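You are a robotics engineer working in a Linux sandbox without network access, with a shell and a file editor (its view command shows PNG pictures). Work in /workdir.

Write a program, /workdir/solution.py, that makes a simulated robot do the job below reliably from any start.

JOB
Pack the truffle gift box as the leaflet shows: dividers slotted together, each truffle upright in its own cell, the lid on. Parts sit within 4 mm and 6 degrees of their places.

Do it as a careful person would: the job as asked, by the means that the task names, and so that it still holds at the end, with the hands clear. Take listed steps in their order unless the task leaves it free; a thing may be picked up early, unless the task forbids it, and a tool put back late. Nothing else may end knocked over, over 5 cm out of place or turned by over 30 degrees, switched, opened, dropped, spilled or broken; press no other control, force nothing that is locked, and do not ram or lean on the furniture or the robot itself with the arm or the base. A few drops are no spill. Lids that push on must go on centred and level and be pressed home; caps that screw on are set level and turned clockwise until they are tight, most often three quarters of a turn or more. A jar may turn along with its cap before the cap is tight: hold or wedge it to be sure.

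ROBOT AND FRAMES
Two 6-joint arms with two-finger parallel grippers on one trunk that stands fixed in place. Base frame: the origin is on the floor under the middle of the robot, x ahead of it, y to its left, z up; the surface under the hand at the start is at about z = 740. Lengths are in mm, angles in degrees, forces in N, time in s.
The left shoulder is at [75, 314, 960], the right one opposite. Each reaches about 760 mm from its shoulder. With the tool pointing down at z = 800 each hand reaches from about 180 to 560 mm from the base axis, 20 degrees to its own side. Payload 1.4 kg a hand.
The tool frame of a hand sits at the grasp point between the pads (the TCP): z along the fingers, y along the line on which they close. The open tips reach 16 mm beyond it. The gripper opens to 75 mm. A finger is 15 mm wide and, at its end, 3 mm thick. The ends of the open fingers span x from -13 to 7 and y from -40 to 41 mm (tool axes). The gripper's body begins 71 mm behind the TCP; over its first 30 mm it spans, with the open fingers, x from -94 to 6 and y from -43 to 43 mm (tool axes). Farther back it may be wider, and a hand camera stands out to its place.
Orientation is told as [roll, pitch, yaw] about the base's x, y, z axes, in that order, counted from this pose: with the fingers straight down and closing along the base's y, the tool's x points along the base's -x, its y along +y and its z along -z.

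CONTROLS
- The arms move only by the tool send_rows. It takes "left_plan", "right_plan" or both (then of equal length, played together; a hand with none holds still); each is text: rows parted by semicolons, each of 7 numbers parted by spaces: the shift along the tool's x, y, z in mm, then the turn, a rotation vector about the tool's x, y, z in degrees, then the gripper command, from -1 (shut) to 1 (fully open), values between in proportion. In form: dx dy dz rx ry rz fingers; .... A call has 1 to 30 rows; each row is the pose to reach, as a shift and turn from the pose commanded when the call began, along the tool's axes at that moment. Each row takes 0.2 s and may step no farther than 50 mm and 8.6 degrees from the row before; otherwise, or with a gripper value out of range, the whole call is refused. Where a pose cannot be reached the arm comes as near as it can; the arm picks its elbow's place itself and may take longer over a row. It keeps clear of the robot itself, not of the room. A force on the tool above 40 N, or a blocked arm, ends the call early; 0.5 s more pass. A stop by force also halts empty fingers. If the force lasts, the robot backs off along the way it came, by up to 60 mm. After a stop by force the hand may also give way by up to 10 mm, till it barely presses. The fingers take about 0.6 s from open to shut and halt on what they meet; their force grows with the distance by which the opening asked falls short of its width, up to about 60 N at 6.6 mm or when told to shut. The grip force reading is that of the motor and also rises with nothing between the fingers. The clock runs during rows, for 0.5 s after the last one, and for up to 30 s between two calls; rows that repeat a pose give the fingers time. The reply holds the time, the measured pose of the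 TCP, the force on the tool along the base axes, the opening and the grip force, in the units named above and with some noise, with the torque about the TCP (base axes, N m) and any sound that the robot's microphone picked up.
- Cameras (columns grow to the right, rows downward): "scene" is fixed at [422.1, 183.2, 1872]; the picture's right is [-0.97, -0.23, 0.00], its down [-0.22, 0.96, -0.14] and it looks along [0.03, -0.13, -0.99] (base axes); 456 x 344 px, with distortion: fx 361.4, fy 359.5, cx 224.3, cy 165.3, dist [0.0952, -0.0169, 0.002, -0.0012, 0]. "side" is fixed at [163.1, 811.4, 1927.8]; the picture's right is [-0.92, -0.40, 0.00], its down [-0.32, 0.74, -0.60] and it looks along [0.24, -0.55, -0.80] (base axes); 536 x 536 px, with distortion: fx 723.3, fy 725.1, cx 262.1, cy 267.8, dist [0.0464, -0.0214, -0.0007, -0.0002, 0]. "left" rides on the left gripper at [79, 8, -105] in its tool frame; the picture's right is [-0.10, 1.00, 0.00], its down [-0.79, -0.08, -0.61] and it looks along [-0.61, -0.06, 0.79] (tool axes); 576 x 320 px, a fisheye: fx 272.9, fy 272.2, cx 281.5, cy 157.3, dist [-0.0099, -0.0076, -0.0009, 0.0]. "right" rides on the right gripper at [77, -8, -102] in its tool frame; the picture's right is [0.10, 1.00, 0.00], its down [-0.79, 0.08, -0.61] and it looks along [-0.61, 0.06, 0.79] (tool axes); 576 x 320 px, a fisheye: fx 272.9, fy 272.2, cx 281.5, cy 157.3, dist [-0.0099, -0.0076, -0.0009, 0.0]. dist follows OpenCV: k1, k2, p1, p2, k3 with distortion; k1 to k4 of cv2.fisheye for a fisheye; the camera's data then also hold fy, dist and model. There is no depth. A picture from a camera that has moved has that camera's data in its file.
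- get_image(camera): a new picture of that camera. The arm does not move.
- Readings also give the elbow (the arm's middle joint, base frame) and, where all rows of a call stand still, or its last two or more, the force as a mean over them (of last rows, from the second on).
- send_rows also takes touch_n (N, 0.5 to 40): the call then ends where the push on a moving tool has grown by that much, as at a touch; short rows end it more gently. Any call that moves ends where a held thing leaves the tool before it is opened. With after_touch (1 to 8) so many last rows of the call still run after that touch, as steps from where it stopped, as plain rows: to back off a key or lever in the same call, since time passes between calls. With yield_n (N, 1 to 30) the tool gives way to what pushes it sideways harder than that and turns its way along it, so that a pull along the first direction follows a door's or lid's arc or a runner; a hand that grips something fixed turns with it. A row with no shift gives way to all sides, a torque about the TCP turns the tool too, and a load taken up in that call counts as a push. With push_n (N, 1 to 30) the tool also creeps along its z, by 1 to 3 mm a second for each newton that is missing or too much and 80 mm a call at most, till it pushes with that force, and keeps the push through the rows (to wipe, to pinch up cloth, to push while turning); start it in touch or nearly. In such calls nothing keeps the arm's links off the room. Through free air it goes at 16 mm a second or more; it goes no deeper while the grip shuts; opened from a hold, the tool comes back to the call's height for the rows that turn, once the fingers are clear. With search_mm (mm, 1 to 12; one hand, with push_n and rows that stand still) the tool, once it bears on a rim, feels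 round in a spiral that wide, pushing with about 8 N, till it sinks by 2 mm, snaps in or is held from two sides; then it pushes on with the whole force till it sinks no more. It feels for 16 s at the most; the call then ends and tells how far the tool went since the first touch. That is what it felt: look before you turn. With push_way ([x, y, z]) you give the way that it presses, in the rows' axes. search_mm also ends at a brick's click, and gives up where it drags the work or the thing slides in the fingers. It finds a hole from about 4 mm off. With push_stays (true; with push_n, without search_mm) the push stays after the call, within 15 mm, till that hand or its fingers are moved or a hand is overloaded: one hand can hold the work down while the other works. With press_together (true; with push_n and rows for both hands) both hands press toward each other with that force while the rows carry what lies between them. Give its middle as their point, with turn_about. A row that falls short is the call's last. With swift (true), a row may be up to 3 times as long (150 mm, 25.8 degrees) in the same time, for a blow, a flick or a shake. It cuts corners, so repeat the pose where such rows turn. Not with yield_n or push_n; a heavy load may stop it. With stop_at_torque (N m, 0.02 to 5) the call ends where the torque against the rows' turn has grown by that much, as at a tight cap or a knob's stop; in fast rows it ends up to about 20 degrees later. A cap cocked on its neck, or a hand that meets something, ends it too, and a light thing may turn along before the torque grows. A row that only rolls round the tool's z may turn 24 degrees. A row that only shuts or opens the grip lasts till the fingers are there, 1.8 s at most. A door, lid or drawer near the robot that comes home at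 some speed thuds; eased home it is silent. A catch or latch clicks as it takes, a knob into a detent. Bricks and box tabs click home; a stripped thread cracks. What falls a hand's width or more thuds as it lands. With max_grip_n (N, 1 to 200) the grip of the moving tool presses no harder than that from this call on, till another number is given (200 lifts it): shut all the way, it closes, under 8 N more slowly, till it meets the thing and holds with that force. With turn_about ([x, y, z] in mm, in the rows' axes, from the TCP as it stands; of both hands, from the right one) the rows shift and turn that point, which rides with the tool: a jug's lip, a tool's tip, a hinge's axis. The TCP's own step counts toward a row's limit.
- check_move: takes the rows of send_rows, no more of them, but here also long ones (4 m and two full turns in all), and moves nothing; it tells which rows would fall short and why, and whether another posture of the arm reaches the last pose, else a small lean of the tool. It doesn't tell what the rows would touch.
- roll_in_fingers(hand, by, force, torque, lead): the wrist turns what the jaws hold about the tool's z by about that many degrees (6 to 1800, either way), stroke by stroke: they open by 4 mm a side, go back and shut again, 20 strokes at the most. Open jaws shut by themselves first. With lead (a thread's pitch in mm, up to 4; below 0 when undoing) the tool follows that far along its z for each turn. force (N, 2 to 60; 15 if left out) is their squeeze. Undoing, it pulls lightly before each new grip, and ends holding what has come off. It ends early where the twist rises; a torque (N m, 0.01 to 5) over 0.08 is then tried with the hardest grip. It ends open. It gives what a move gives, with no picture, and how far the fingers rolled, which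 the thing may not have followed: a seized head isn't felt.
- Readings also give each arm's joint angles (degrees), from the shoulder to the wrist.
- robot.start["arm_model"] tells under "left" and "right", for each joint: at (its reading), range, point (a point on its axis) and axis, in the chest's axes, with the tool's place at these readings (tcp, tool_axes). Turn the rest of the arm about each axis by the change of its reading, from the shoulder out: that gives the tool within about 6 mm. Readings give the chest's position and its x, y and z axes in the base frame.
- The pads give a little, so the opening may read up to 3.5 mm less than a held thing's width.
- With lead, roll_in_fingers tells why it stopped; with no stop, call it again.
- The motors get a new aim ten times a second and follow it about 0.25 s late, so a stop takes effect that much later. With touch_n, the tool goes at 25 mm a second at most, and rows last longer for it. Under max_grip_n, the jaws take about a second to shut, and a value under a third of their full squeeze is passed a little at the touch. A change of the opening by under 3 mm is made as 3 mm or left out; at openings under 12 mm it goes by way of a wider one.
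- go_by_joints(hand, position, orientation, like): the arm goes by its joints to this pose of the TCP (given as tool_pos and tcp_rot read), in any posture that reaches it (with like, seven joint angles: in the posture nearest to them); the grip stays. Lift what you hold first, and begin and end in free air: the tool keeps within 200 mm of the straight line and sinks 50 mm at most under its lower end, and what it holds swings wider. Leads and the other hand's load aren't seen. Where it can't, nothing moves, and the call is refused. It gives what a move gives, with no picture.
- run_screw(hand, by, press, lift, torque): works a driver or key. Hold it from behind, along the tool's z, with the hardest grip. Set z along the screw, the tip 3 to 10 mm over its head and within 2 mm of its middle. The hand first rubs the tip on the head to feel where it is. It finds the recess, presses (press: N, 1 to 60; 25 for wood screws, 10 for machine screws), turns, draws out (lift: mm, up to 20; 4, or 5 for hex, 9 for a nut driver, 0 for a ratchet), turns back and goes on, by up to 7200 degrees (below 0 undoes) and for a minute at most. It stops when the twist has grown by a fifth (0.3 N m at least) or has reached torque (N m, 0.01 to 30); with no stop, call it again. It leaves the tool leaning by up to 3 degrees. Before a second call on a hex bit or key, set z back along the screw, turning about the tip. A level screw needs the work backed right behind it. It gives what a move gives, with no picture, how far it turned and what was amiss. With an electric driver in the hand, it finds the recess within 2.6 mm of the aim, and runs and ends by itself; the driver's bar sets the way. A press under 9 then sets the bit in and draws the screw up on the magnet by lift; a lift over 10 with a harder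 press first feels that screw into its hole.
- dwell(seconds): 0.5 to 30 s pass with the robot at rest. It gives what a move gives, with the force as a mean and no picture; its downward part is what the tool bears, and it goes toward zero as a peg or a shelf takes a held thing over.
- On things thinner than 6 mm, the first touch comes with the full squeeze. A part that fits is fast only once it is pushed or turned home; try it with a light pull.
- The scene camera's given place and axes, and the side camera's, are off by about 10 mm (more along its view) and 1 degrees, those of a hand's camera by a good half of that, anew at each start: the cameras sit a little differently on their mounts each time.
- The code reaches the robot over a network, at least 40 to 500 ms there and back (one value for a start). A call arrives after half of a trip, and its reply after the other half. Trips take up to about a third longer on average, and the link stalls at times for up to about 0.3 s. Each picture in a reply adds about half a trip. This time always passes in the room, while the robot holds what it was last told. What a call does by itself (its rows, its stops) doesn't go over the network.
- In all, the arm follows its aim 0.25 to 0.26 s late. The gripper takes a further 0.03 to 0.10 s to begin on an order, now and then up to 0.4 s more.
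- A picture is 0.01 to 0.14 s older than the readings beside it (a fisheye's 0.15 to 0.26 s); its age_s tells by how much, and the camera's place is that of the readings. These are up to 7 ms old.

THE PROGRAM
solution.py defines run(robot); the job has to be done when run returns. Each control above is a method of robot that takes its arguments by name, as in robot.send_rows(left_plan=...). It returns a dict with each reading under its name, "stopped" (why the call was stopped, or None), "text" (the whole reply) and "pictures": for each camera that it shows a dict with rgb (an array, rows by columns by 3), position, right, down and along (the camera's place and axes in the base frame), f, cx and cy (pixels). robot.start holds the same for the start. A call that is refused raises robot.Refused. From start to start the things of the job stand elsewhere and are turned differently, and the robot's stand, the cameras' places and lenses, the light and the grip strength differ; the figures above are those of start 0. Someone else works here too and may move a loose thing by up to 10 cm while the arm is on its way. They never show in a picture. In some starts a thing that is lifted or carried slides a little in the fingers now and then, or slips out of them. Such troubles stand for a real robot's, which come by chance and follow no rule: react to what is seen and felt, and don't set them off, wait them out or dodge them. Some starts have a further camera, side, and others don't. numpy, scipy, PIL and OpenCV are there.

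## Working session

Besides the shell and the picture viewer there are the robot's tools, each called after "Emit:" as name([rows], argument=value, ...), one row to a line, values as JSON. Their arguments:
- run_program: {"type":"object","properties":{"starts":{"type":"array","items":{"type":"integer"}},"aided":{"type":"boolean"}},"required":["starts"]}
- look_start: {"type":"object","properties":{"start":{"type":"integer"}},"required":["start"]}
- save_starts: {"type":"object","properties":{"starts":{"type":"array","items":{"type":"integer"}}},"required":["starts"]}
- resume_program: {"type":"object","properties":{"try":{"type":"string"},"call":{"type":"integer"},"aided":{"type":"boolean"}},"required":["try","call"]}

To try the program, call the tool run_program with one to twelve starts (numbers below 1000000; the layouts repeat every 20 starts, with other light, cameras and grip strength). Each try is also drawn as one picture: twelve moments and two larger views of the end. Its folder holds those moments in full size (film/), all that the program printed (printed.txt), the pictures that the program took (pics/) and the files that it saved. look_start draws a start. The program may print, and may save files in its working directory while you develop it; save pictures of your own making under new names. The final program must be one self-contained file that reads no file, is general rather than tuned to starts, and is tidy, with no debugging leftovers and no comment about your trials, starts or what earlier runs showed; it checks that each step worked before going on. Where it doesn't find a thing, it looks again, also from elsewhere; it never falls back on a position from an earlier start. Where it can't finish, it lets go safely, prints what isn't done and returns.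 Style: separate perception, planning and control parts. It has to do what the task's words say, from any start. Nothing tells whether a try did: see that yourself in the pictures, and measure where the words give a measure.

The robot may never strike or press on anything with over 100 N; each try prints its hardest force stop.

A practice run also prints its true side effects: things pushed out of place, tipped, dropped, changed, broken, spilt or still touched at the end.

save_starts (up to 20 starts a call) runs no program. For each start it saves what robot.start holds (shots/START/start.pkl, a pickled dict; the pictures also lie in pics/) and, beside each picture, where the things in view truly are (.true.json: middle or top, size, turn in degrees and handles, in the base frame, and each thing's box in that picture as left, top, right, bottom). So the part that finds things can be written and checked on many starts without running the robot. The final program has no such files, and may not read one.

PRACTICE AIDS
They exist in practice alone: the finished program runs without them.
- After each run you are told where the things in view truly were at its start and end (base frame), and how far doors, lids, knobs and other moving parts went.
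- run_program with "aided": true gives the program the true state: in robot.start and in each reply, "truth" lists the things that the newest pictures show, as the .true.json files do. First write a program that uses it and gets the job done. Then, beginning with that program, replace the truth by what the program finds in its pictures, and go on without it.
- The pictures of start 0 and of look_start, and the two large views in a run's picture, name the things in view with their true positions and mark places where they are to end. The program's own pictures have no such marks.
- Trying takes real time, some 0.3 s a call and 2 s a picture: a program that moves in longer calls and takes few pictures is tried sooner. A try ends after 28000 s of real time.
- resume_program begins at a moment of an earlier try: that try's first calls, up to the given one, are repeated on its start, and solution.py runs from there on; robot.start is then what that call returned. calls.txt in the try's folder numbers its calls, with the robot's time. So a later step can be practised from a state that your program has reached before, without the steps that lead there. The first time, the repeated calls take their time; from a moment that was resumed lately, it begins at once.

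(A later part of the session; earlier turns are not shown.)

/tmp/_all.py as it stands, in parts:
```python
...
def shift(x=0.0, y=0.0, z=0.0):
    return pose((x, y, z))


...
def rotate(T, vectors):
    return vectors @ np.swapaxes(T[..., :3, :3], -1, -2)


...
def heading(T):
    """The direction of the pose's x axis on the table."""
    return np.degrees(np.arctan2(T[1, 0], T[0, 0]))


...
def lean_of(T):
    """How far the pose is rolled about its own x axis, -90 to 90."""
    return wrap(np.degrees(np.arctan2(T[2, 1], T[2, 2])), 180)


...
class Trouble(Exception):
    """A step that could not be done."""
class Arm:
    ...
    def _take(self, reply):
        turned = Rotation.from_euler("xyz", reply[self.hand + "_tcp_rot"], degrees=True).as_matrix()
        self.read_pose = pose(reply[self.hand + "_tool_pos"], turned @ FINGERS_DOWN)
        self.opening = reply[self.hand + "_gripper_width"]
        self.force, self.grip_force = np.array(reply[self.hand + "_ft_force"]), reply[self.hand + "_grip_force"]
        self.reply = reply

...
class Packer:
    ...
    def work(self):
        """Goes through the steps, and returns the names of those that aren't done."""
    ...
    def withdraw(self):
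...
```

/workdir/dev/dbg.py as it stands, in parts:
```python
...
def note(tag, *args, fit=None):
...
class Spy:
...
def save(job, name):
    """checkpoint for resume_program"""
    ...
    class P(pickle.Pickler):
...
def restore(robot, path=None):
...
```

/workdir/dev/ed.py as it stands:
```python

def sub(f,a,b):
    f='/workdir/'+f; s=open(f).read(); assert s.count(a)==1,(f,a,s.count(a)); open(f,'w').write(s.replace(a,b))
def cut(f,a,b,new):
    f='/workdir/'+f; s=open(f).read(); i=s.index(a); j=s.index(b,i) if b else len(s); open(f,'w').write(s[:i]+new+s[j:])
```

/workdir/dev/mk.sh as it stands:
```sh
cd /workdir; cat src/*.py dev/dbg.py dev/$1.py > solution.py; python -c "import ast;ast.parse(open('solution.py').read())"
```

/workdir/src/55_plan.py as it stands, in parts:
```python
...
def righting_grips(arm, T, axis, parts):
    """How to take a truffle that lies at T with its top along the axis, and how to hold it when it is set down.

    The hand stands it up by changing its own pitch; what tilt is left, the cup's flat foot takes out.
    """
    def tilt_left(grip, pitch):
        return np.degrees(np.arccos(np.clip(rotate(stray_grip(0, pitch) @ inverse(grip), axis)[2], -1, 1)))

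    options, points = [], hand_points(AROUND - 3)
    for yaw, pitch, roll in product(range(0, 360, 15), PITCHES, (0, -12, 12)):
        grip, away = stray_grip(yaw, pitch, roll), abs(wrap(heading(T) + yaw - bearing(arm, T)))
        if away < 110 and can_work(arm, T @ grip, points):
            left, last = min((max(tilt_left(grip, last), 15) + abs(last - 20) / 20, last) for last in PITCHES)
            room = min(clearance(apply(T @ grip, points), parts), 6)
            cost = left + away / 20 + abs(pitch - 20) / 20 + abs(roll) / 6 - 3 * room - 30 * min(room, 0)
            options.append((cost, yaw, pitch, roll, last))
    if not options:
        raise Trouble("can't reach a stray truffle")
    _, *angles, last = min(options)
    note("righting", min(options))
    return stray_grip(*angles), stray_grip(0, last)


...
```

```bash
cd /workdir && python - <<'E'
exec(open('/workdir/dev/ed.py').read())
sub('src/55_plan.py', '''    if not options:
        raise Trouble("can't get at the lost " + card.kind)''','''    note("lying", (T @ shift(z=11))[:3, 3], heading(T), float(lean_of(T)), site.name, [(type(s).__name__, P[:3, 3].round()) for s, P in parts if not isinstance(s, Truffle)])
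    if not options:
        raise Trouble("can't get at the lost " + card.kind)''')
E
sh dev/mk.sh e8; sed -n '/^def spot_card/,$p' src/50_survey.py | head -120
```

```text
def spot_card(site, views):
    """Roughly where the middle of a dropped card is, on or near the site; None if none shows."""
    half, heights = (TRAY_SIZE[:2] + (40, 170), (5, 12, 19)) if site.shape is TRAY else (BOX_SIZE[:2] + 90, (8, 20, 35, 50))
    grids = [level_grid(*half, z) for z in heights]
    bars = [next(gold_bars(gold_map(views, grid, (-2, 2), gold_anywhere), grid, 0.4), (0, None)) for grid in grids]
    return max(bars, key=lambda bar: bar[0])[1]


def fit_dropped(views, shape, middle, others):
    """Fits a card that may stand, lean or lie about there; returns how much of it the views confirm, and its pose."""
    def prepared(T, spread):
        foot = shift(z=-CARD_HEIGHT / 2)
        return Fit([(view.golden, visible_edges([(shape, T @ foot)], view.pose[:3, 3], others).moved(inverse(T)),
                     lambda x, back=inverse(view.pose): back @ T @ twist(x)) for view in views], spread, slack=1.75)

    results = []
    for lean in range(-90, 90, 30):
        T = middle @ turn(x=lean)
        T = T @ twist(prepared(T, (15, 6, 6, 12, 4, 4)).search(draws=3000, finalists=4).x)
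        for _ in range(2):
            fit = prepared(T, (4, 2, 2, 6, 1.5, 1.5)).refine((4, 3, 2))
            T = T @ twist(fit.x)
        note("dropped", lean, float(fit.quality), float(fit.support), T[:3, 3], heading(T), float(lean_of(T)), fit=fit)
        results.append((fit.support, T @ turn(x=180 * (T[2, 2] < 0)) @ shift(z=-CARD_HEIGHT / 2)))
    return max(results, key=lambda result: result[0])


def notch_contrast(views, shape, T):
    """How clearly a card's slots show where this pose has them."""
    points, total = shape.notches[:, None] + np.outer((-7, 7, *range(-3, 4)), (1, 0, 0)), 0.0
    for view in views:
        colours, shown = view.sample(apply(T, points))
        against_flanks = np.linalg.norm(colours[:, 2:, None] - colours[:, None, :2], axis=-1).min(-1)
        total += against_flanks.max(1) @ shown.all(1)
    note("notches", float(total))
    return total


def find_dropped(views, kind, middle, others):
    """The card that is about there, or None. Of one that lies, its slots tell which edge is its top."""
    support, T = fit_dropped(views, Dropped(UPRIGHT[kind]), middle, others)
    if abs(lean_of(T)) > STEEPEST:
        T = max((T, T @ shift(z=CARD_HEIGHT) @ turn(x=180)), key=lambda T: notch_contrast(views, UPRIGHT[kind], T))
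    return Thing(kind, UPRIGHT[kind], T) if support > 0.6 else None
```

Emit:
run_program(starts=[82167])

```text
start 82167: the program ran to its end; ended at 891 s after 630 calls; force stops 0; side effects: none; picture: runs/083_start82167/film.png
truly, at the start (base frame, mm): gift box middle [568.0, -18.0, 759.0], turned -79.0 degrees; long divider middle [658.0, 350.0, 759.0], turned -90.0 degrees; long divider middle [698.0, 350.0, 759.0], turned -90.0 degrees; short divider middle [448.0, -275.0, 759.0], turned -90.0 degrees; short divider middle [483.0, -275.0, 759.0], turned -90.0 degrees; short divider middle [518.0, -275.0, 759.0], turned -90.0 degrees; carob truffle middle [468.0, 437.0, 763.0], turned -90.0 degrees; carob truffle middle [468.0, 379.0, 763.0], turned -90.0 degrees; carob truffle middle [468.0, 321.0, 763.0], turned -90.0 degrees; carob truffle middle [468.0, 263.0, 763.0], turned -90.0 degrees; coconut truffle middle [528.0, 437.0, 763.0], turned -90.0 degrees; coconut truffle middle [528.0, 379.0, 763.0], turned -90.0 degrees; coconut truffle middle [528.0, 321.0, 763.0], turned -90.0 degrees; coconut truffle middle [528.0, 263.0, 763.0], turned -90.0 degrees; raspberry truffle middle [588.0, 437.0, 763.0], turned -90.0 degrees; raspberry truffle middle [588.0, 379.0, 763.0], turned -90.0 degrees
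truly, at the end (base frame, mm): gift box middle [409.0, 14.0, 759.0], turned -88.0 degrees; long divider middle [430.0, 15.0, 756.0], turned -88.0 degrees; long divider middle [388.0, 14.0, 756.0], turned -88.0 degrees; short divider middle [409.0, 14.0, 756.0], turned -179.0 degrees; short divider middle [411.0, -28.0, 756.0], turned -179.0 degrees; short divider middle [408.0, 57.0, 756.0], turned -178.0 degrees; carob truffle middle [366.0, 76.0, 760.0], turned -117.0 degrees; carob truffle middle [370.0, -51.0, 760.0], turned -106.0 degrees; carob truffle middle [447.0, 79.0, 760.0], turned -95.0 degrees; carob truffle middle [454.0, -47.0, 760.0], turned -86.0 degrees; coconut truffle middle [367.0, 35.0, 760.0], turned -111.0 degrees; coconut truffle middle [452.0, -5.0, 760.0], turned -103.0 degrees; coconut truffle middle [407.0, 76.0, 760.0], turned 175.0 degrees; coconut truffle middle [411.0, -49.0, 760.0], turned -175.0 degrees; raspberry truffle middle [368.0, -7.0, 760.0], turned -108.0 degrees; raspberry truffle middle [449.0, 37.0, 760.0], turned -102.0 degrees
Trouble (put the lid on): the right arm was stopped: stopped in row 6 (right hand): the held thing left the tool; the commanded pose is now the measured one
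```

```bash
cd /workdir && sed -n '78,125p' runs/082_start82167/calls.txt | cut -c1-170; ls runs/082_start82167/pics | wc -l; ls runs/083_start82167 | grep cp_ | head -8; grep -n "checkpoint\|step" runs/083_start82167/notes.txt | head -20
```

```text
78 127.8 s send_rows
79 127.8 s get_image
80 129.6 s send_rows
81 129.7 s get_image
82 131.2 s send_rows
83 132.4 s send_rows
84 133.6 s send_rows
85 134.8 s send_rows
86 135.9 s send_rows
87 137.1 s send_rows
88 138.3 s send_rows
89 139.5 s send_rows
90 140.7 s send_rows
91 141.8 s send_rows
92 141.9 s get_image
93 144.2 s send_rows
94 145.6 s send_rows
95 147.4 s send_rows
96 147.4 s get_image
97 151.0 s send_rows
98 151.0 s get_image
99 155.2 s send_rows
100 155.3 s get_image
101 157.2 s send_rows
102 157.3 s get_image
103 159.0 s send_rows
104 159.9 s send_rows
105 162.3 s send_rows
106 163.5 s send_rows
107 165.6 s send_rows
108 167.2 s send_rows
109 171.6 s send_rows
110 171.6 s get_image
111 177.8 s send_rows
112 177.9 s get_image
113 180.5 s send_rows
114 180.5 s get_image
115 184.0 s send_rows
116 184.1 s get_image
117 188.0 s send_rows
118 188.0 s get_image
119 191.2 s send_rows
120 191.3 s get_image
121 194.3 s send_rows
122 194.4 s get_image
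123 199.2 s send_rows
124 199.3 s get_image
125 202.1 s send_rows
164
cp_01.key
cp_01.pkl
cp_02.key
cp_02.pkl
cp_03.key
cp_03.pkl
cp_04.key
cp_04.pkl
1:   0    0 checkpoint 28 call 0
2:   0    0 step wake the right arm
8:   8    6 checkpoint 27 call 8
9:   8    6 step wake the left arm
15:  16   12 checkpoint 26 call 16
16:  16   12 step find the box, the lid and the trays
17:  17   17 checkpoint 25 call 17
18:  17   17 step calibrate the left arm
43:  38   49 checkpoint 24 call 38
44:  38   49 step calibrate the right arm
55:  45   59 checkpoint 23 call 45
56:  45   59 step place a long divider
333: 100  153 checkpoint 22 call 100
334: 100  153 step place a long divider
383: 139  216 checkpoint 21 call 139
384: 139  216 step place a short divider
491: 182  286 checkpoint 20 call 182
492: 182  286 step place a short divider
539: 220  347 checkpoint 19 call 220
540: 220  347 step place a short divider
```

```bash
cd /workdir && sed -n '126,200p' runs/082_start82167/calls.txt | awk '{printf "%s:%s:%s ", $1,$2,substr($4,1,1)}'; echo; ls runs/082_start82167/pics | grep png | tr '\n' ' '; python - <<'E'
import glob
from PIL import Image, ImageDraw
fs=sorted(glob.glob('/workdir/runs/082_start82167/pics/*_left.png'),key=lambda p:int(p.split('/')[-1].split('_')[0]))
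fs=fs[-42:-12]
W=Image.new('RGB',(384*5,213*6))
for k,f in enumerate(fs):
    i=Image.open(f).rotate(180).resize((384,213)); ImageDraw.Draw(i).text((4,4),f.split('/')[-1],fill='yellow',font_size=16); W.paste(i,(384*(k%5),213*(k//5)))
W.save('/tmp/a.png')
E
```

```text
126:202.2:g 127:204.9:s 128:204.9:g 129:211.6:s 130:211.7:g 131:213.3:s 132:213.4:g 133:215.6:s 134:216.8:s 135:220.8:s 136:221.9:s 137:223.5:s 138:228.1:s 139:228.1:g 140:234.6:s 141:234.6:g 142:237.3:s 143:237.3:g 144:240.9:s 145:240.9:g 146:244.5:s 147:244.5:g 148:247.8:s 149:247.8:g 150:250.9:s 151:250.9:g 152:256.0:s 153:256.1:g 154:258.8:s 155:258.9:g 156:261.5:s 157:261.6:g 158:268.6:s 159:268.6:g 160:275.3:s 161:275.3:g 162:278.1:s 163:278.1:g 164:281.8:s 165:281.8:g 166:285.8:s 167:285.9:g 168:289.0:s 169:289.1:g 170:292.1:s 171:292.1:g 172:296.9:s 173:296.9:g 174:299.7:s 175:299.8:g 176:302.4:s 177:302.5:g 178:309.1:s 179:309.2:g 180:315.9:s 181:316.0:g 182:318.7:s 183:318.7:g 184:322.2:s 185:322.3:g 186:325.9:s 187:325.9:g 188:329.1:s 189:329.1:g 190:332.1:s 191:332.1:g 192:337.4:s 193:337.5:g 194:340.3:s 195:340.3:g 196:343.0:s 197:343.0:g 198:347.9:s 199:351.1:s 200:352.4:s 
000_left.png 000_right.png 000_scene.png 000_side.png 004_right.png 007_right.png 009_right.png 014_left.png 016_left.png 018_left.png 019_scene.png 022_left.png 024_left.png 026_left.png 036_left.png 038_left.png 040_left.png 043_left.png 047_right.png 049_right.png 052_right.png 056_left.png 058_left.png 061_left.png 064_left.png 066_left.png 072_left.png 074_left.png 077_left.png 084_left.png 087_left.png 090_left.png 094_left.png 096_left.png 098_left.png 111_left.png 116_left.png 118_left.png 121_left.png 123_left.png 132_scene.png 134_left.png 136_left.png 139_left.png 141_left.png 143_left.png 146_left.png 148_left.png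 150_left.png 153_left.png 155_left.png 157_left.png 165_scene.png 167_left.png 169_left.png 172_left.png 174_left.png 176_left.png 178_left.png 181_left.png 183_left.png 185_left.png 187_scene.png 189_left.png 191_left.png 193_left.png 196_left.png 198_left.png 200_left.png 202_left.png 204_left.png 207_left.png 209_scene.png 211_left.png 213_left.png 215_left.png 218_left.png 220_left.png 222_left.png 224_left.png 226_left.png 228_left.png 
```

View /tmp/a.png

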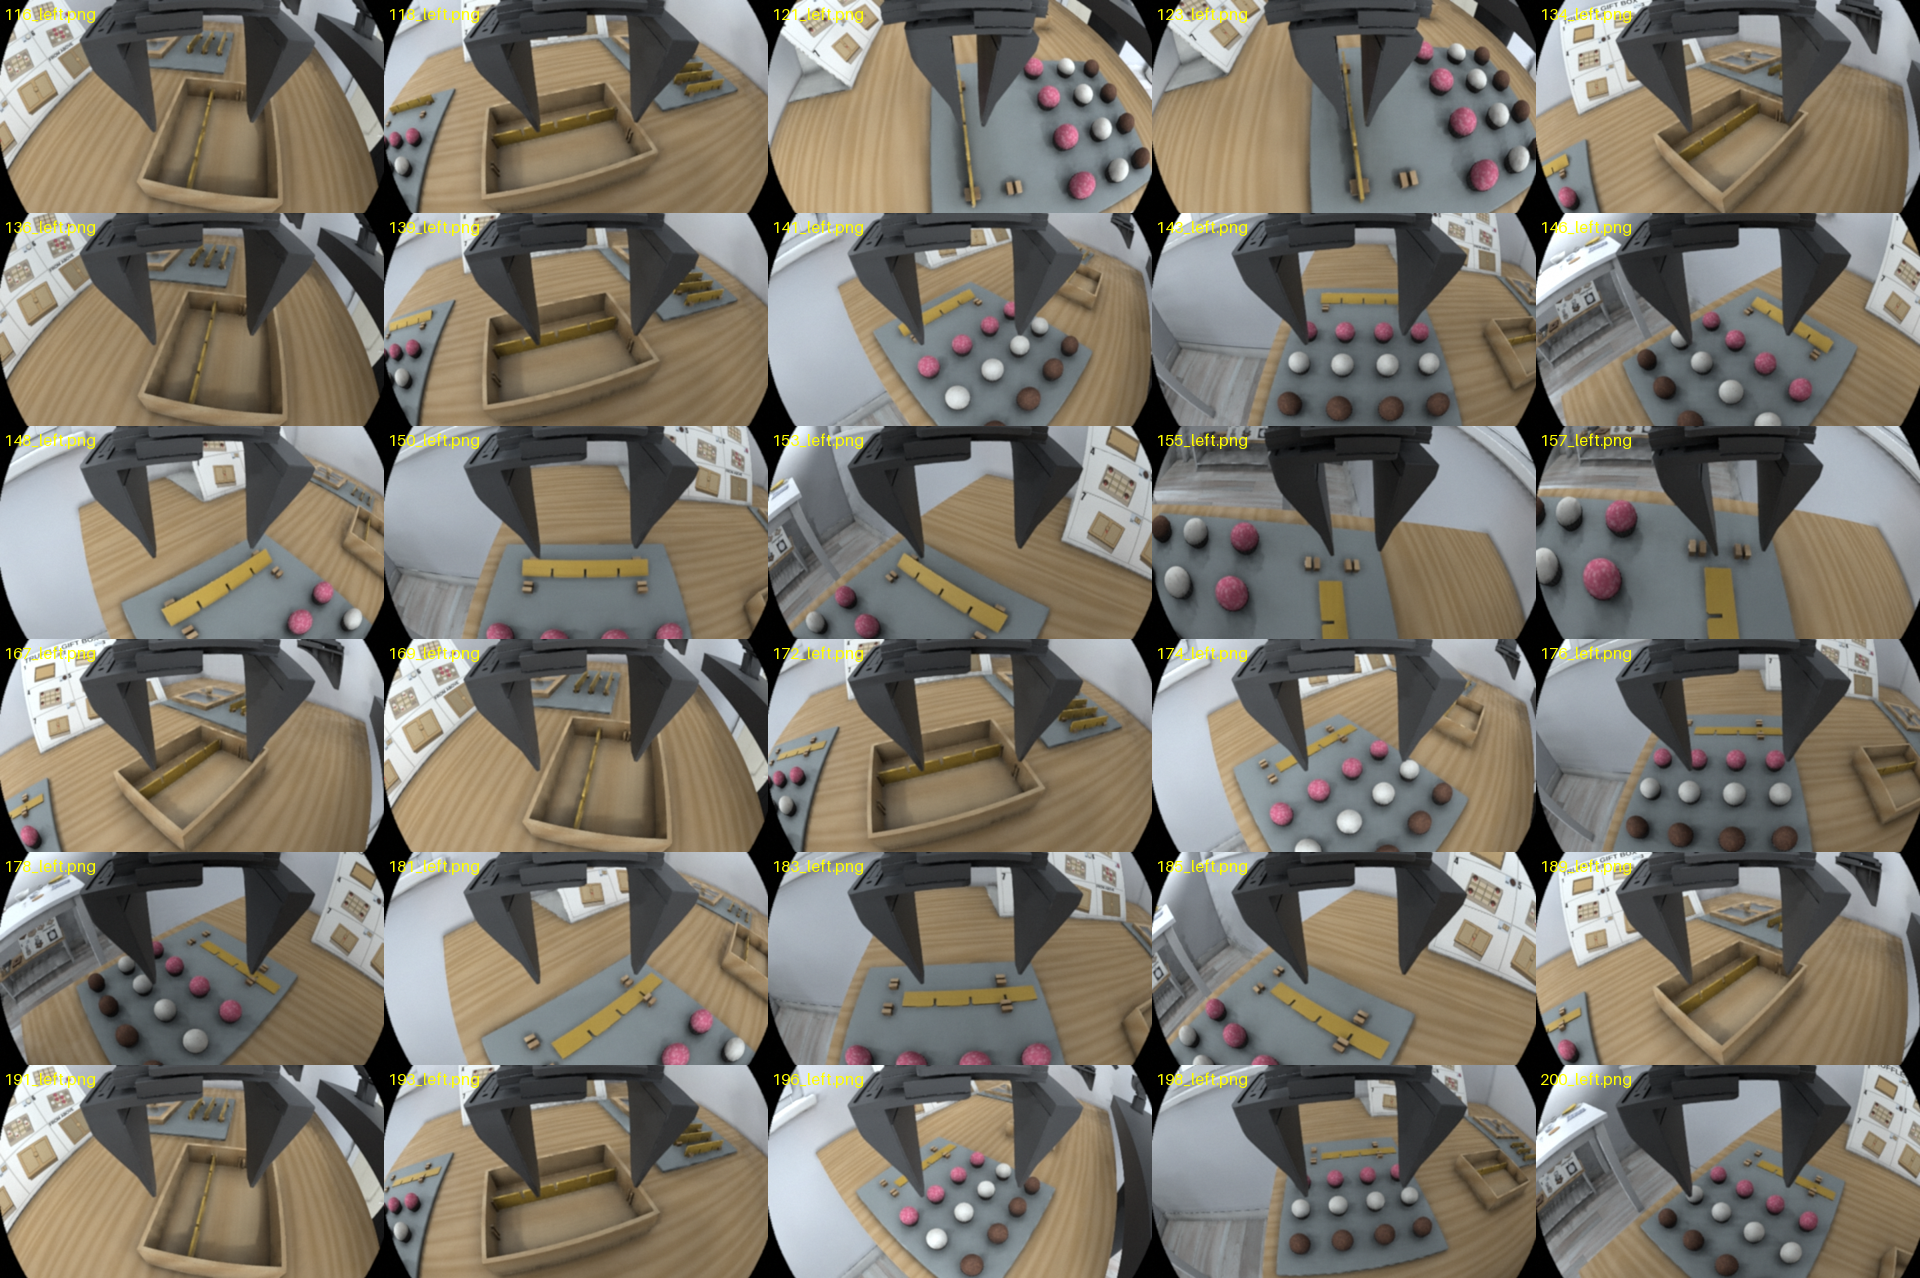

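```bash
cd /workdir && cat > dev/e31.py <<'E'


def main(robot):
    job = restore(robot, '/workdir/runs/083_start82167/cp_22.pkl'); job.troubled = True
    for arm in job.arms:
        arm._take(robot.start); arm.aim = arm.read_pose; arm.asked_opening = arm.opening
    tray = job.trays[job.left]
    card = next(t for t in tray.things if t.kind == 'long divider'); card.source = tray
    job.taken = job.left, card, [t for t in tray.things if t is not card]
    job.steps = job.steps[:1]
    undone = job.work()
    job.withdraw()
    if undone: print('Not done from', undone[0], len(undone))
E
sh dev/mk.sh e31
```

```text
(no output)
```

Emit:
resume_program(try="082_start82167", call=138, aided=true)

```text
start 82167: the program ran to its end; ended at 389 s after 89 calls; force stops 0; side effects: none; picture: runs/084_start82167/film.png
truly, at the start (base frame, mm): gift box middle [568.0, -18.0, 759.0], turned -79.0 degrees; long divider middle [658.0, 350.0, 759.0], turned -90.0 degrees; long divider middle [698.0, 350.0, 759.0], turned -90.0 degrees; short divider middle [448.0, -275.0, 759.0], turned -90.0 degrees; short divider middle [483.0, -275.0, 759.0], turned -90.0 degrees; short divider middle [518.0, -275.0, 759.0], turned -90.0 degrees; carob truffle middle [468.0, 437.0, 763.0], turned -90.0 degrees; carob truffle middle [468.0, 379.0, 763.0], turned -90.0 degrees; carob truffle middle [468.0, 321.0, 763.0], turned -90.0 degrees; carob truffle middle [468.0, 263.0, 763.0], turned -90.0 degrees; coconut truffle middle [528.0, 437.0, 763.0], turned -90.0 degrees; coconut truffle middle [528.0, 379.0, 763.0], turned -90.0 degrees; coconut truffle middle [528.0, 321.0, 763.0], turned -90.0 degrees; coconut truffle middle [528.0, 263.0, 763.0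], turned -90.0 degrees; raspberry truffle middle [588.0, 437.0, 763.0], turned -90.0 degrees; raspberry truffle middle [588.0, 379.0, 763.0], turned -90.0 degrees
truly, at the end (base frame, mm): gift box middle [409.0, 12.0, 759.0], turned -87.0 degrees; long divider middle [431.0, 13.0, 756.0], turned -87.0 degrees; long divider middle [547.0, 314.0, 749.0], turned -91.0 degrees; short divider middle [448.0, -275.0, 759.0], turned -90.0 degrees; short divider middle [483.0, -275.0, 759.0], turned -90.0 degrees; short divider middle [518.0, -275.0, 759.0], turned -90.0 degrees; carob truffle middle [343.0, 436.0, 763.0], turned -92.0 degrees; carob truffle middle [341.0, 378.0, 763.0], turned -92.0 degrees; carob truffle middle [339.0, 320.0, 763.0], turned -91.0 degrees; carob truffle middle [338.0, 262.0, 763.0], turned -91.0 degrees; coconut truffle middle [402.0, 434.0, 763.0], turned -92.0 degrees; coconut truffle middle [401.0, 376.0, 763.0], turned -92.0 degrees; coconut truffle middle [399.0, 318.0, 763.0], turned -91.0 degrees; coconut truffle middle [398.0, 260.0, 763.0], turned -91.0 degrees; raspberry truffle middle [462.0, 433.0, 763.0], turned -92.0 degrees; raspberry truffle middle [461.0, 375.0, 763.0], turned -92.0 degrees
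resumed /workdir/runs/083_start82167/cp_22.pkl
Trouble (place a long divider): can't get at the lost long divider
Trouble (place a long divider): can't get at the lost long divider
Trouble (place a long divider): can't get at the lost long divider
Trouble (place a long divider): the left hand came down on something
Trouble (place a long divider): the left arm doesn't get there
Not done from place a long divider 1
```

```bash
cd /workdir && grep -n "sought\|lying\|edges\|TROUBLE\|dropped" runs/084_start82167/notes.txt | cut -c1-260; tail -32 runs/084_start82167/notes.txt | cut -c1-220
```

```text
25: 118  179 dropped -90 0.00 0.00 [102.7 -28.4   5. ] 90.00 -90.00
26: 118  179 dropped -60 0.74 0.93 [ 93.19 -30.01   8.16] 90.75 -77.79
27: 118  179 dropped -30 0.69 0.89 [ 89.78 -29.45   2.55] 90.78 -39.75
28: 118  180 dropped 0 0.78 0.94 [100.21 -30.03   0.65] 90.85 9.92
29: 118  180 dropped 30 0.78 0.97 [ 95.25 -29.93   3.66] 90.64 41.61
30: 118  180 dropped 60 0.77 0.98 [ 93.53 -29.85   6.25] 90.51 67.23
33: 118  180 sought [549.86 312.64 746.25] 87.94 67.23 [(547, 314, 749, -91, 90)]
34: 118  182 lying [549.86 312.64 746.25] -92.06 -67.23 left tray [('Tray', array([458., 347., 740.])), ('Box', array([410.,   9., 740.])), ('Seated', array([431.,  10., 745.]))]
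35: 118  182 TROUBLE place a long divider can't get at the lost long divider
59: 137  208 dropped -90 0.00 0.00 [102.7 -29.6   5. ] 90.00 -90.00
60: 137  209 dropped -60 0.74 0.92 [ 93.13 -30.13   8.15] 90.73 -77.60
61: 137  209 dropped -30 0.69 0.85 [ 89.07 -31.67   1.64] 90.66 -34.28
62: 137  209 dropped 0 0.75 0.96 [ 99.29 -29.47   1.47] 90.45 13.07
63: 137  209 dropped 30 0.76 0.97 [ 94.72 -29.86   4.47] 90.79 43.88
64: 137  210 dropped 60 0.77 0.99 [ 93.05 -29.89   7.23] 90.66 73.27
67: 137  210 sought [549.29 312.63 747.23] 88.13 73.27 [(547, 314, 749, -91, 90)]
68: 137  211 lying [549.29 312.63 747.23] -91.87 -73.27 left tray [('Tray', array([458., 347., 740.])), ('Box', array([410.,   9., 740.])), ('Seated', array([431.,  10., 745.]))]
69: 137  211 TROUBLE place a long divider can't get at the lost long divider
93: 156  237 dropped -90 0.00 0.00 [102.7 -30.9   5. ] 90.00 -90.00
94: 156  237 dropped -60 0.73 0.94 [ 93.14 -30.13   8.44] 90.80 -78.74
95: 156  238 dropped -30 0.72 0.91 [ 91.27 -30.17   4.97] 90.98 -53.77
96: 156  238 dropped 0 0.77 0.95 [ 99.92 -30.17   1.24] 90.64 9.75
97: 156  238 dropped 30 0.76 0.95 [ 95.04 -29.11   4.03] 90.42 41.40
98: 156  238 dropped 60 0.77 0.96 [ 92.97 -28.97   7.3 ] 90.11 73.43
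101: 156  238 sought [549.49 313.2  747.3 ] 87.51 73.43 [(547, 314, 749, -91, 90)]
102: 156  240 lying [549.49 313.2  747.3 ] -92.49 -73.43 left tray [('Tray', array([458., 346., 740.])), ('Box', array([410.,   9., 740.])), ('Seated', array([431.,  10., 745.]))]
103: 156  240 TROUBLE place a long divider can't get at the lost long divider
127: 175  267 dropped -90 0.00 0.00 [102.7 -29.6   5. ] 90.00 -90.00
128: 175  267 dropped -60 0.78 0.94 [ 93.43 -30.27   8.78] 90.78 -83.50
129: 175  267 dropped -30 0.71 0.88 [ 89.56 -35.43   1.52] 90.85 -36.24
130: 175  268 dropped 0 0.76 0.98 [ 98.25 -29.63   2.04] 90.84 18.44
131: 175  268 dropped 30 0.76 0.97 [ 94.43 -29.6    4.89] 90.47 45.40
132: 175  268 dropped 60 0.75 0.98 [ 93.3  -29.46   6.56] 90.21 64.20
133: 175  268 sought [555.23 312.18 742.04] 88.24 18.44 [(547, 314, 749, -91, 90)]
148: 185  281 TROUBLE place a long divider the left hand came down on something
150: 186  282 TROUBLE place a long divider the left arm doesn't get there
 171  262 locate left left tray 0.96 [-1.09  3.84  0.06 -0.2  -0.31  0.28]
 172  263 move left [518.59 314.41 840.52] [-1.26  0.11 -2.48 -0.22  0.26 -0.46] [5.8 1.  0.2] 0.00 75.00 None
 173  264 locate left left tray 1.00 [-0.41 -2.61 -0.09 -1.26 -0.01  0.23]
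 174  266 move left [560.84 273.19 843.7 ] [ 0.55  0.4   0.7   0.16 -0.23 -0.13] [-11.1   1.   -0.8] 0.20 75.00 None
 175  267 locate left left tray 0.98 [ 0.58 -0.31 -0.24  0.5   0.18 -0.13]
 175  267 dropped -90 0.00 0.00 [102.7 -29.6   5. ] 90.00 -90.00
 175  267 dropped -60 0.78 0.94 [ 93.43 -30.27   8.78] 90.78 -83.50
 175  267 dropped -30 0.71 0.88 [ 89.56 -35.43   1.52] 90.85 -36.24
 175  268 dropped 0 0.76 0.98 [ 98.25 -29.63   2.04] 90.84 18.44
 175  268 dropped 30 0.76 0.97 [ 94.43 -29.6    4.89] 90.47 45.40
 175  268 dropped 60 0.75 0.98 [ 93.3  -29.46   6.56] 90.21 64.20
 175  268 sought [555.23 312.18 742.04] 88.24 18.44 [(547, 314, 749, -91, 90)]
 176  272 move left [548.96 337.02 801.14] [-2.34  0.92 -2.41  0.23 -0.32  0.51] [ 3.  -0.3 -1.8] 0.10 18.30 None
 177  273 locate left left tray 0.95 [-3.08  2.55  0.21 -1.81 -0.16  0.55]
 177  273 fit long divider 1.00 [ 0.03  1.28 -0.75 -0.03]
 178  274 move left [548.96 337.02 799.43] [-4.68 -1.94 -4.15  0.32  0.2   1.02] [ 2.4 -0.8 -0.4] 0.00 18.30 None
 179  275 locate left left tray 0.95 [-0.04 -0.07 -0.01 -0.   -0.    0.01]
 179  275 fit long divider 1.00 [ 0.    0.02 -0.01 -0.  ]
 180  276 move left [550.98 338.13 803.46] [-2.72 -0.76 -0.15  0.09 -0.39  0.11] [ 5.3 -0.1 -0.4] 0.00 18.30 None
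 181  277 locate left left tray 0.95 [ 0.09  0.18 -0.02  0.07 -0.04  0.04]
 181  277 fit long divider 1.00 [-0.   -0.17 -0.1   0.  ]
 182  278 move left [556.78 339.03 775.63] [-1.04  0.11  2.3  -0.09  0.06 -0.05] [-3.1 -0.1  0.5] 0.10 18.30 None
 183  279 locate left left tray 0.96 [-0.64  0.13  0.05  0.77  0.04 -0.1 ]
 183  279 fit long divider 1.00 [ 0.    0.39 -0.05 -0.01]
 184  280 move left [558.39 339.03 765.4 ] [ 0.21 -0.11  6.14  0.05 -0.35 -0.06] [-3.1 -0.6  7.3] 0.00 18.30 None
 185  281 move left [557.57 339.34 764.08] [-0.59  0.19  4.84  0.28  0.14 -0.15] [-2.8 -1.4 12.3] 0.10 18.10 None
 185  281 TROUBLE place a long divider the left hand came down on something
 186  282 move left [557.37 339.24 766.68] [ 278.02   28.9  -102.81   -7.37   10.66  -92.08] [ 3.  -2.2  1.9] 0.20 18.30 None
 186  282 TROUBLE place a long divider the left arm doesn't get there
 187  283 move left [556.37 339.44 766.87] [-1.    0.2   0.2   0.01  0.2   0.01] [ 2.6 -0.9  2.1] 0.00 21.20 None
 188  284 move left [548.98 339.94 805.9 ] [269.62  29.6  -63.61  -7.52  10.37 -92.32] [ 7.3  0.4 -0.8] 0.00 21.20 None
 189  285 move right [ 280.56 -308.61  871.84] [ 0.   0.  -0.1  0.  -0.  -0.1] [-0.3 -0.9  0.1] 0.00 75.00 None
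```

```bash
cd /workdir && tail -12 runs/084_start82167/calls.txt; cat > solution.py <<'E'
def run(robot):
    print(robot.start['text'])
E
```

```text
216 376.9 s send_rows
217 376.9 s get_image
218 379.0 s send_rows
219 379.1 s get_image
220 381.1 s send_rows
221 381.1 s get_image
222 383.1 s send_rows
223 384.1 s send_rows
224 384.9 s send_rows
225 386.2 s send_rows
226 387.2 s send_rows
227 388.7 s send_rows
```

Emit:
resume_program(try="084_start82167", call=224)

```text
start 82167: the program ran to its end; ended at 385 s after 0 calls; force stops 0; side effects: truffle board is still touched; picture: runs/085_start82167/film.png
truly, at the start (base frame, mm): gift box middle [568.0, -18.0, 759.0], turned -79.0 degrees; long divider middle [658.0, 350.0, 759.0], turned -90.0 degrees; long divider middle [698.0, 350.0, 759.0], turned -90.0 degrees; short divider middle [448.0, -275.0, 759.0], turned -90.0 degrees; short divider middle [483.0, -275.0, 759.0], turned -90.0 degrees; short divider middle [518.0, -275.0, 759.0], turned -90.0 degrees; carob truffle middle [468.0, 437.0, 763.0], turned -90.0 degrees; carob truffle middle [468.0, 379.0, 763.0], turned -90.0 degrees; carob truffle middle [468.0, 321.0, 763.0], turned -90.0 degrees; carob truffle middle [468.0, 263.0, 763.0], turned -90.0 degrees; coconut truffle middle [528.0, 437.0, 763.0], turned -90.0 degrees; coconut truffle middle [528.0, 379.0, 763.0], turned -90.0 degrees; coconut truffle middle [528.0, 321.0, 763.0], turned -90.0 degrees; coconut truffle middle [528.0, 263.0, 763.0], turned -90.0 degrees; raspberry truffle middle [588.0, 437.0, 763.0], turned -90.0 degrees; raspberry truffle middle [588.0, 379.0, 763.0], turned -90.0 degrees
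truly, at the end (base frame, mm): gift box middle [409.0, 12.0, 759.0], turned -87.0 degrees; long divider middle [431.0, 13.0, 756.0], turned -87.0 degrees; long divider middle [547.0, 314.0, 749.0], turned -91.0 degrees; short divider middle [448.0, -275.0, 759.0], turned -90.0 degrees; short divider middle [483.0, -275.0, 759.0], turned -90.0 degrees; short divider middle [518.0, -275.0, 759.0], turned -90.0 degrees; carob truffle middle [343.0, 436.0, 763.0], turned -92.0 degrees; carob truffle middle [341.0, 378.0, 763.0], turned -92.0 degrees; carob truffle middle [339.0, 320.0, 763.0], turned -91.0 degrees; carob truffle middle [338.0, 262.0, 763.0], turned -91.0 degrees; coconut truffle middle [402.0, 434.0, 763.0], turned -92.0 degrees; coconut truffle middle [401.0, 376.0, 763.0], turned -92.0 degrees; coconut truffle middle [399.0, 318.0, 763.0], turned -91.0 degrees; coconut truffle middle [398.0, 260.0, 763.0], turned -91.0 degrees; raspberry truffle middle [462.0, 433.0, 763.0], turned -92.0 degrees; raspberry truffle middle [461.0, 375.0, 763.0], turned -92.0 degrees
t: 384.9
left_tool_pos: [555.8, 338.0, 767.3]
left_tcp_rot: [-9.9, 2.2, -93.2]
left_ft_force: [3.0, -1.5, 2.0]
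left_wrist_torque: [0.0, -0.01, 0.02]
left_gripper_width: 18.3
left_grip_force: 0.0
left_joint angles: [1.5, 83.6, 0.0, 17.2, 89.0, 92.4, -91.3]
left_elbow: [341.9, 293.0, 989.0]
left hand out of reach, approached as far as the arm can: row 1 (row 1: joint 4 at its end (1 is at the shoulder); short by 12.0 mm and 0.0 degrees)
right_tool_pos: [281.7, -307.9, 873.1]
right_tcp_rot: [0.1, -0.2, -0.8]
right_ft_force: [0.0, -0.3, -0.8]
right_wrist_torque: [-0.01, 0.01, 0.02]
right_gripper_width: 75.0
right_grip_force: 0.1
right_joint angles: [-1.9, 3.9, 0.0, 125.7, 50.3, 89.9, -1.1]
right_elbow: [98.0, -301.2, 1223.1]
left joints allow a turn about the tool's z of: [20.0, 0.0]
chest position: [0.0, -0.2, 960.1]
chest axes: [[1.0, 0.0, 0.0001], [0.0, 1.0, 0.0001], [-0.0001, -0.0001, 1.0]]
```

```bash
cd /workdir && cp old/final_080.py solution.py; grep -ln "dropped" dev/*.py; grep -l "sought\| meet " runs/*/notes.txt | tr '\n' ' '; echo; grep -h "sought" runs/*/notes.txt | cut -c1-130; cat src/35_fit.py; sed -n '/^def without_cards/,/^def spot_card/p;/^def lean_of/,/^$/p;/^def parts_of/,/^$/p' src/*.py
```

```text
dev/e22.py
dev/t38.py
dev/t39.py
dev/t40.py
dev/t42.py
runs/056_start4000/notes.txt runs/056_start4001/notes.txt runs/056_start4002/notes.txt runs/056_start4003/notes.txt runs/056_start4004/notes.txt runs/056_start4005/notes.txt runs/056_start4006/notes.txt runs/056_start4008/notes.txt runs/056_start4011/notes.txt runs/056_start4012/notes.txt runs/056_start4013/notes.txt runs/056_start4014/notes.txt runs/057_start4001/notes.txt runs/057_start4002/notes.txt runs/057_start4004/notes.txt runs/057_start4006/notes.txt runs/057_start4012/notes.txt runs/057_start4013/notes.txt runs/058_start4006/notes.txt runs/058_start4012/notes.txt runs/058_start4013/notes.txt runs/058_start4103/notes.txt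 runs/058_start4105/notes.txt runs/058_start4108/notes.txt runs/058_start4111/notes.txt runs/058_start4116/notes.txt runs/058_start4117/notes.txt runs/058_start4119/notes.txt runs/059_start4004/notes.txt runs/059_start4012/notes.txt runs/059_start4100/notes.txt runs/059_start4103/notes.txt runs/059_start4109/notes.txt runs/059_start4114/notes.txt runs/059_start4115/notes.txt runs/084_start82167/notes.txt 
 136  315 sought 0.89 [425.56   7.89 773.39] -82.61 0.02 [(427, 21, 773, -82, 12)]
 152  331 sought 0.99 [485.94 214.66 746.95] 98.25 89.52 [(484, 208, 748, -82, 91)]
 172  378 sought 0.98 [486.19 215.04 746.7 ] 98.25 89.94 [(484, 208, 748, -82, 91)]
 128  329 sought 1.00 [494.57 182.66 746.95] 90.53 87.65 [(494, 188, 747, -89, 90)]
 148  377 sought 0.99 [494.91 183.16 746.88] 90.46 -89.66 [(494, 188, 747, -89, 90)]
 128  311 sought 0.94 [516.53 224.38 756.25] 98.42 -6.99 [(514, 221, 759, -82, 6)]
 136  328 sought 0.98 [487.47 170.34 744.4 ] 92.43 86.94 [(485, 176, 746, -87, 90)]
 156  379 sought 0.99 [487.44 170.74 744.92] 92.22 86.01 [(485, 176, 746, -87, 90)]
 133  286 sought 0.97 [506.7  245.56 758.49] 95.35 -2.46 [(505, 243, 759, -84, 0)]
 250  526 sought 0.99 [ 495.45 -217.07  753.19] 93.33 -66.51 [(499, -216, 753, -86, 67)]
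 271  568 sought 0.98 [ 495.45 -217.02  753.25] 93.41 -66.61 [(499, -216, 753, -86, 67)]
 132  308 sought 0.96 [468.79 151.25 753.98] 99.75 -2.61 [(468, 159, 756, -80, 3)]
 130  299 sought 0.94 [499.72 209.79 757.91] 98.99 -3.54 [(500, 213, 758, -80, 5)]
 257  511 sought 1.00 [ 467.13 -148.67  749.39] 37.71 89.78 [(465, -150, 749, -143, 90)]
 278  555 sought 1.00 [ 466.89 -148.96  749.15] 37.57 89.77 [(465, -150, 749, -143, 90)]
 277  560 sought 1.00 [ 482.56 -206.41  755.48] 58.36 86.10 [(481, -201, 755, -121, 95)]
 298  602 sought 1.00 [ 482.34 -206.09  755.33] 58.66 86.00 [(481, -201, 755, -121, 95)]
 130  333 sought 0.90 [511.94 202.44 757.51] 97.88 -3.18 [(507, 203, 758, -81, 5)]
 153  312 sought [484.15 203.99 755.17] 98.90 -31.66 [(482, 196, 756, -82, 31)]
 134  308 sought [487.9  176.75 745.21] 92.93 88.01 [(486, 181, 747, -87, 90)]
 132  306 sought [488.11 183.51 745.34] 90.44 87.40 [(486, 189, 747, -89, 90)]
 252  507 sought [ 485.65 -208.89  755.56] 88.79 -89.32 [(489, -209, 756, -91, 90)]
 255  484 sought [ 468.93 -137.49  749.66] 35.86 82.99 [(464, -140, 748, -145, 97)]
 248  474 sought [ 508.55 -220.43  756.73] 63.39 85.71 [(506, -215, 757, -116, 85)]
 252  539 sought [ 491.65 -214.72  757.55] 80.36 0.01 [(495, -214, 759, -99, 0)]
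 276  565 sought [ 480.16 -179.72  752.89] 53.05 86.23 [(477, -180, 753, -128, 94)]
 254  519 sought [ 502.89 -221.62  757.12] 63.19 88.16 [(500, -216, 757, -116, 87)]
 251  550 sought [ 454.99 -143.37  748.14] 70.32 87.48 [(457, -145, 749, -109, 92)]
 282  615 sought [ 454.6  -143.45  748.11] 70.43 86.67 [(457, -145, 749, -109, 92)]
 245  542 sought [403.2  -13.63 769.92] 6.96 -2.74 [(406, -21, 767, -172, 0)]
 138  309 sought [476.53 180.65 755.87] 96.58 -3.85 [(475, 188, 757, -83, 4)]
 129  321 sought [482.42 187.27 745.49] 89.49 87.80 [(482, 191, 747, -91, 90)]
 131  312 sought [530.81 253.04 764.7 ] 94.42 -5.26 [(526, 256, 765, -85, 9)]
 129  335 sought [515.72 247.64 758.94] 95.19 -1.66 [(516, 247, 759, -85, 0)]
 262  555 sought [ 494.46 -207.26  758.89] 82.44 -11.49 [(494, -208, 759, -98, 10)]
 130  312 sought [483.85 182.11 751.41] 90.47 -55.97 [(482, 187, 753, -88, 54)]
 268  515 sought [ 470.72 -143.39  748.69] 42.70 83.49 [(468, -145, 748, -138, 96)]
 140  334 sought [537.58 265.88 749.5 ] 92.94 -86.68 [(538, 279, 749, -86, 90)]
 264  572 sought [ 451.86 -141.18  747.83] 71.63 87.25 [(454, -142, 748, -108, 92)]
 259  560 sought [ 490.19 -189.69  765.43] 60.19 -3.35 [(493, -201, 765, -120, 6)]
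 127  294 sought [513.04 248.27 753.82] 94.98 87.23 [(509, 249, 754, -84, 94)]
 257  608 sought [ 456.73 -142.05  747.9 ] 42.41 83.62 [(456, -143, 748, -137, 96)]
 118  180 sought [549.86 312.64 746.25] 87.94 67.23 [(547, 314, 749, -91, 90)]
 137  210 sought [549.29 312.63 747.23] 88.13 73.27 [(547, 314, 749, -91, 90)]
 156  238 sought [549.49 313.2  747.3 ] 87.51 73.43 [(547, 314, 749, -91, 90)]
 175  268 sought [555.23 312.18 742.04] 88.24 18.44 [(547, 314, 749, -91, 90)]


class Fit:
    """Fits parameters so that modelled edges fall on the edges in pictures.

    A sight is (view, edges, placer): placer(x) gives the edges' pose in the
    view's camera frame. spread holds the prior standard deviations of x round zero;
    slack is how many pixels the model itself may be off.
    """

    def __init__(self, sights, spread, x=None, slack=1.0):
        self.sights = [sight for sight in sights if len(sight[1])]
        self.spread, self.slack = np.asarray(spread, float), slack
        self.x = np.zeros(len(self.spread)) if x is None else x
        self.shown = self.matched = [np.zeros(0, bool) for _ in self.sights]

    def _outlines(self, x, stride=1):
        outlines = []
        for view, edges, placer in self.sights:
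            T = placer(x)
            outlines.append(view.outline(apply(T, edges.points[::stride]), rotate(T, edges.tangents[::stride])))
        return outlines

    def _jacobian(self, at, normals):
        nudged = self.x + 0.01 * np.eye(len(self.x))
        pixels = np.concatenate([view.pixels(apply(placer(nudged), edges.points))
                                 for view, edges, placer in self.sights], 1)
        return ((pixels - at) * normals).sum(2).T / 0.01

    def _scores(self, xs, blur, stride):
        if len(xs) > 1500:
            return np.concatenate([self._scores(half, blur, stride) for half in np.array_split(xs, 2)])
        responses = [view.edge_response(at, normals, edges.signed[::stride], blur)
                     for (view, edges, _), (at, normals) in zip(self.sights, self._outlines(xs, stride))]
        return np.concatenate(responses, -1).mean(-1) - 0.002 * ((xs / self.spread) ** 2).sum(-1)

    def search(self, draws=2000, blurs=(12, 8, 4, 2), finalists=6):
        """Finds the parameters from afar: random draws that narrow in, then a fit of the best."""
        if not self.sights:
            return self
        random = np.random.default_rng(0)
        stride = max(1, sum(len(edges) for _, edges, _ in self.sights) // 130)
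        xs = random.normal(size=(draws, len(self.x))) * self.spread * 1.2
        xs[0] = self.x
        at, normals = (np.vstack(part) for part in zip(*self._outlines(self.x)))
        jacobian = self._jacobian(at, normals)
        stiffness = jacobian.T @ jacobian / len(at)
        for blur in blurs:
            best = self._distinct(xs, self._scores(xs, blur, stride), stiffness, blur / 3, 40)
            steps = np.linalg.inv(stiffness * 9 / blur ** 2 + np.diag(6 / self.spread ** 2))
            xs = np.repeat(best, 30, 0)
            xs = np.vstack([best, xs + random.normal(size=xs.shape) @ np.linalg.cholesky(steps).T])
        results = []
        for x in [self.x, *self._distinct(xs, self._scores(xs, blurs[-1], stride), stiffness, 2.5, finalists)]:
            self.x = x
            self.refine((5, 3, 2))
            results.append((self.weights.sum() - 0.5 * ((self.x / self.spread) ** 2).sum(), self.x))
        self.x = max(results, key=lambda result: result[0])[1]
        return self.refine((2, 2))

    @staticmethod
    def _distinct(xs, scores, stiffness, gap, count):
        """The best of xs that lie at least gap pixels from each other."""
        xs, chosen = xs[np.argsort(-scores)], []
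        while len(xs) and len(chosen) < count:
            chosen.append(xs[0])
            away = xs - xs[0]
            xs = xs[((away @ stiffness) * away).sum(1) > gap ** 2]
        return np.array(chosen)

    def refine(self, reaches=(6, 4, 2.5, 2)):
        for reach in reaches if self.sights else ():
            self._step(max(reach, 2 * self.slack))
        return self

    def _step(self, reach):
        outlines = self._outlines(self.x)
        self.shown = [view.telling(at) for (view, _, _), (at, _) in zip(self.sights, outlines)]
        found = [view.edges_near(at, normals, edges.signed, reach)
                 for (view, edges, _), (at, normals) in zip(self.sights, outlines)]
        at, normals = (np.vstack(part) for part in zip(*outlines))
        offsets, strengths = (np.vstack(part) for part in zip(*found))
        clear = strengths ** 2 / (strengths ** 2 + 0.04 ** 2) * (np.concatenate(self.shown)[:, None] > 0)
        jacobian = self._jacobian(at, normals)
        prior = np.diag(self.spread ** -2.0)
        step = np.zeros(len(self.x))
        rows = np.arange(len(at))
        for width in np.geomspace(0.6 * reach, max(0.25 * reach, 0.8 * self.slack), 5):
            misses = offsets - (jacobian @ step)[:, None]
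            weights = clear / (1 + (misses / width) ** 2) ** 2
            chosen = weights.argmax(1)
            weight = weights[rows, chosen] / max(width, 1.0) ** 2
            information = jacobian.T @ (jacobian * weight[:, None]) + prior
            step = np.linalg.solve(information, jacobian.T @ (weight * offsets[rows, chosen]) - prior @ self.x)
        self.x = self.x + step
        self.weights = weights[rows, chosen]
        good = (np.abs(offsets[rows, chosen] - jacobian @ step) < self.slack) & (clear[rows, chosen] > 0.2)
        self.matched = np.split(good, np.cumsum([len(s) for s in self.shown])[:-1])

    @property
    def support(self):
        """The share of the visible model edges that the pictures confirm."""
        return sum(m.sum() for m in self.matched) / max(10, sum(s.sum() for s in self.shown))

    @property
    def quality(self):
        """How clear and close the matched edges are, over all modelled ones, 0 to 1."""
        return self.weights.mean() if self.sights else 0.0
def lean_of(T):
    """How far the pose is rolled about its own x axis, -90 to 90."""
    return wrap(np.degrees(np.arctan2(T[2, 1], T[2, 2])), 180)

def parts_of(sites, frame=np.eye(4)):
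    """These sites and all on them, as (shape, pose in the frame)."""
    return [(shape, inverse(frame) @ site.pose @ T)
            for site in sites for shape, T in [(site.shape, np.eye(4))] + site.parts()]

def without_cards(views, site, sites):
    """The views, which are posed on the site, with the dividers that these sites list left out."""
    cards = [(shape, T) for shape, T in parts_of(sites, site.pose) if isinstance(shape, (Divider, Seated))]
    for view, (shape, T) in product(views, cards):
        low, high = np.add(shape.blocks[0], [[-3], [3]])
        view.hide(apply(inverse(view.pose) @ T, np.array(list(product(*np.linspace(low, high, 4).T)))), 2)
    return views


def spot_card(site, views):
```

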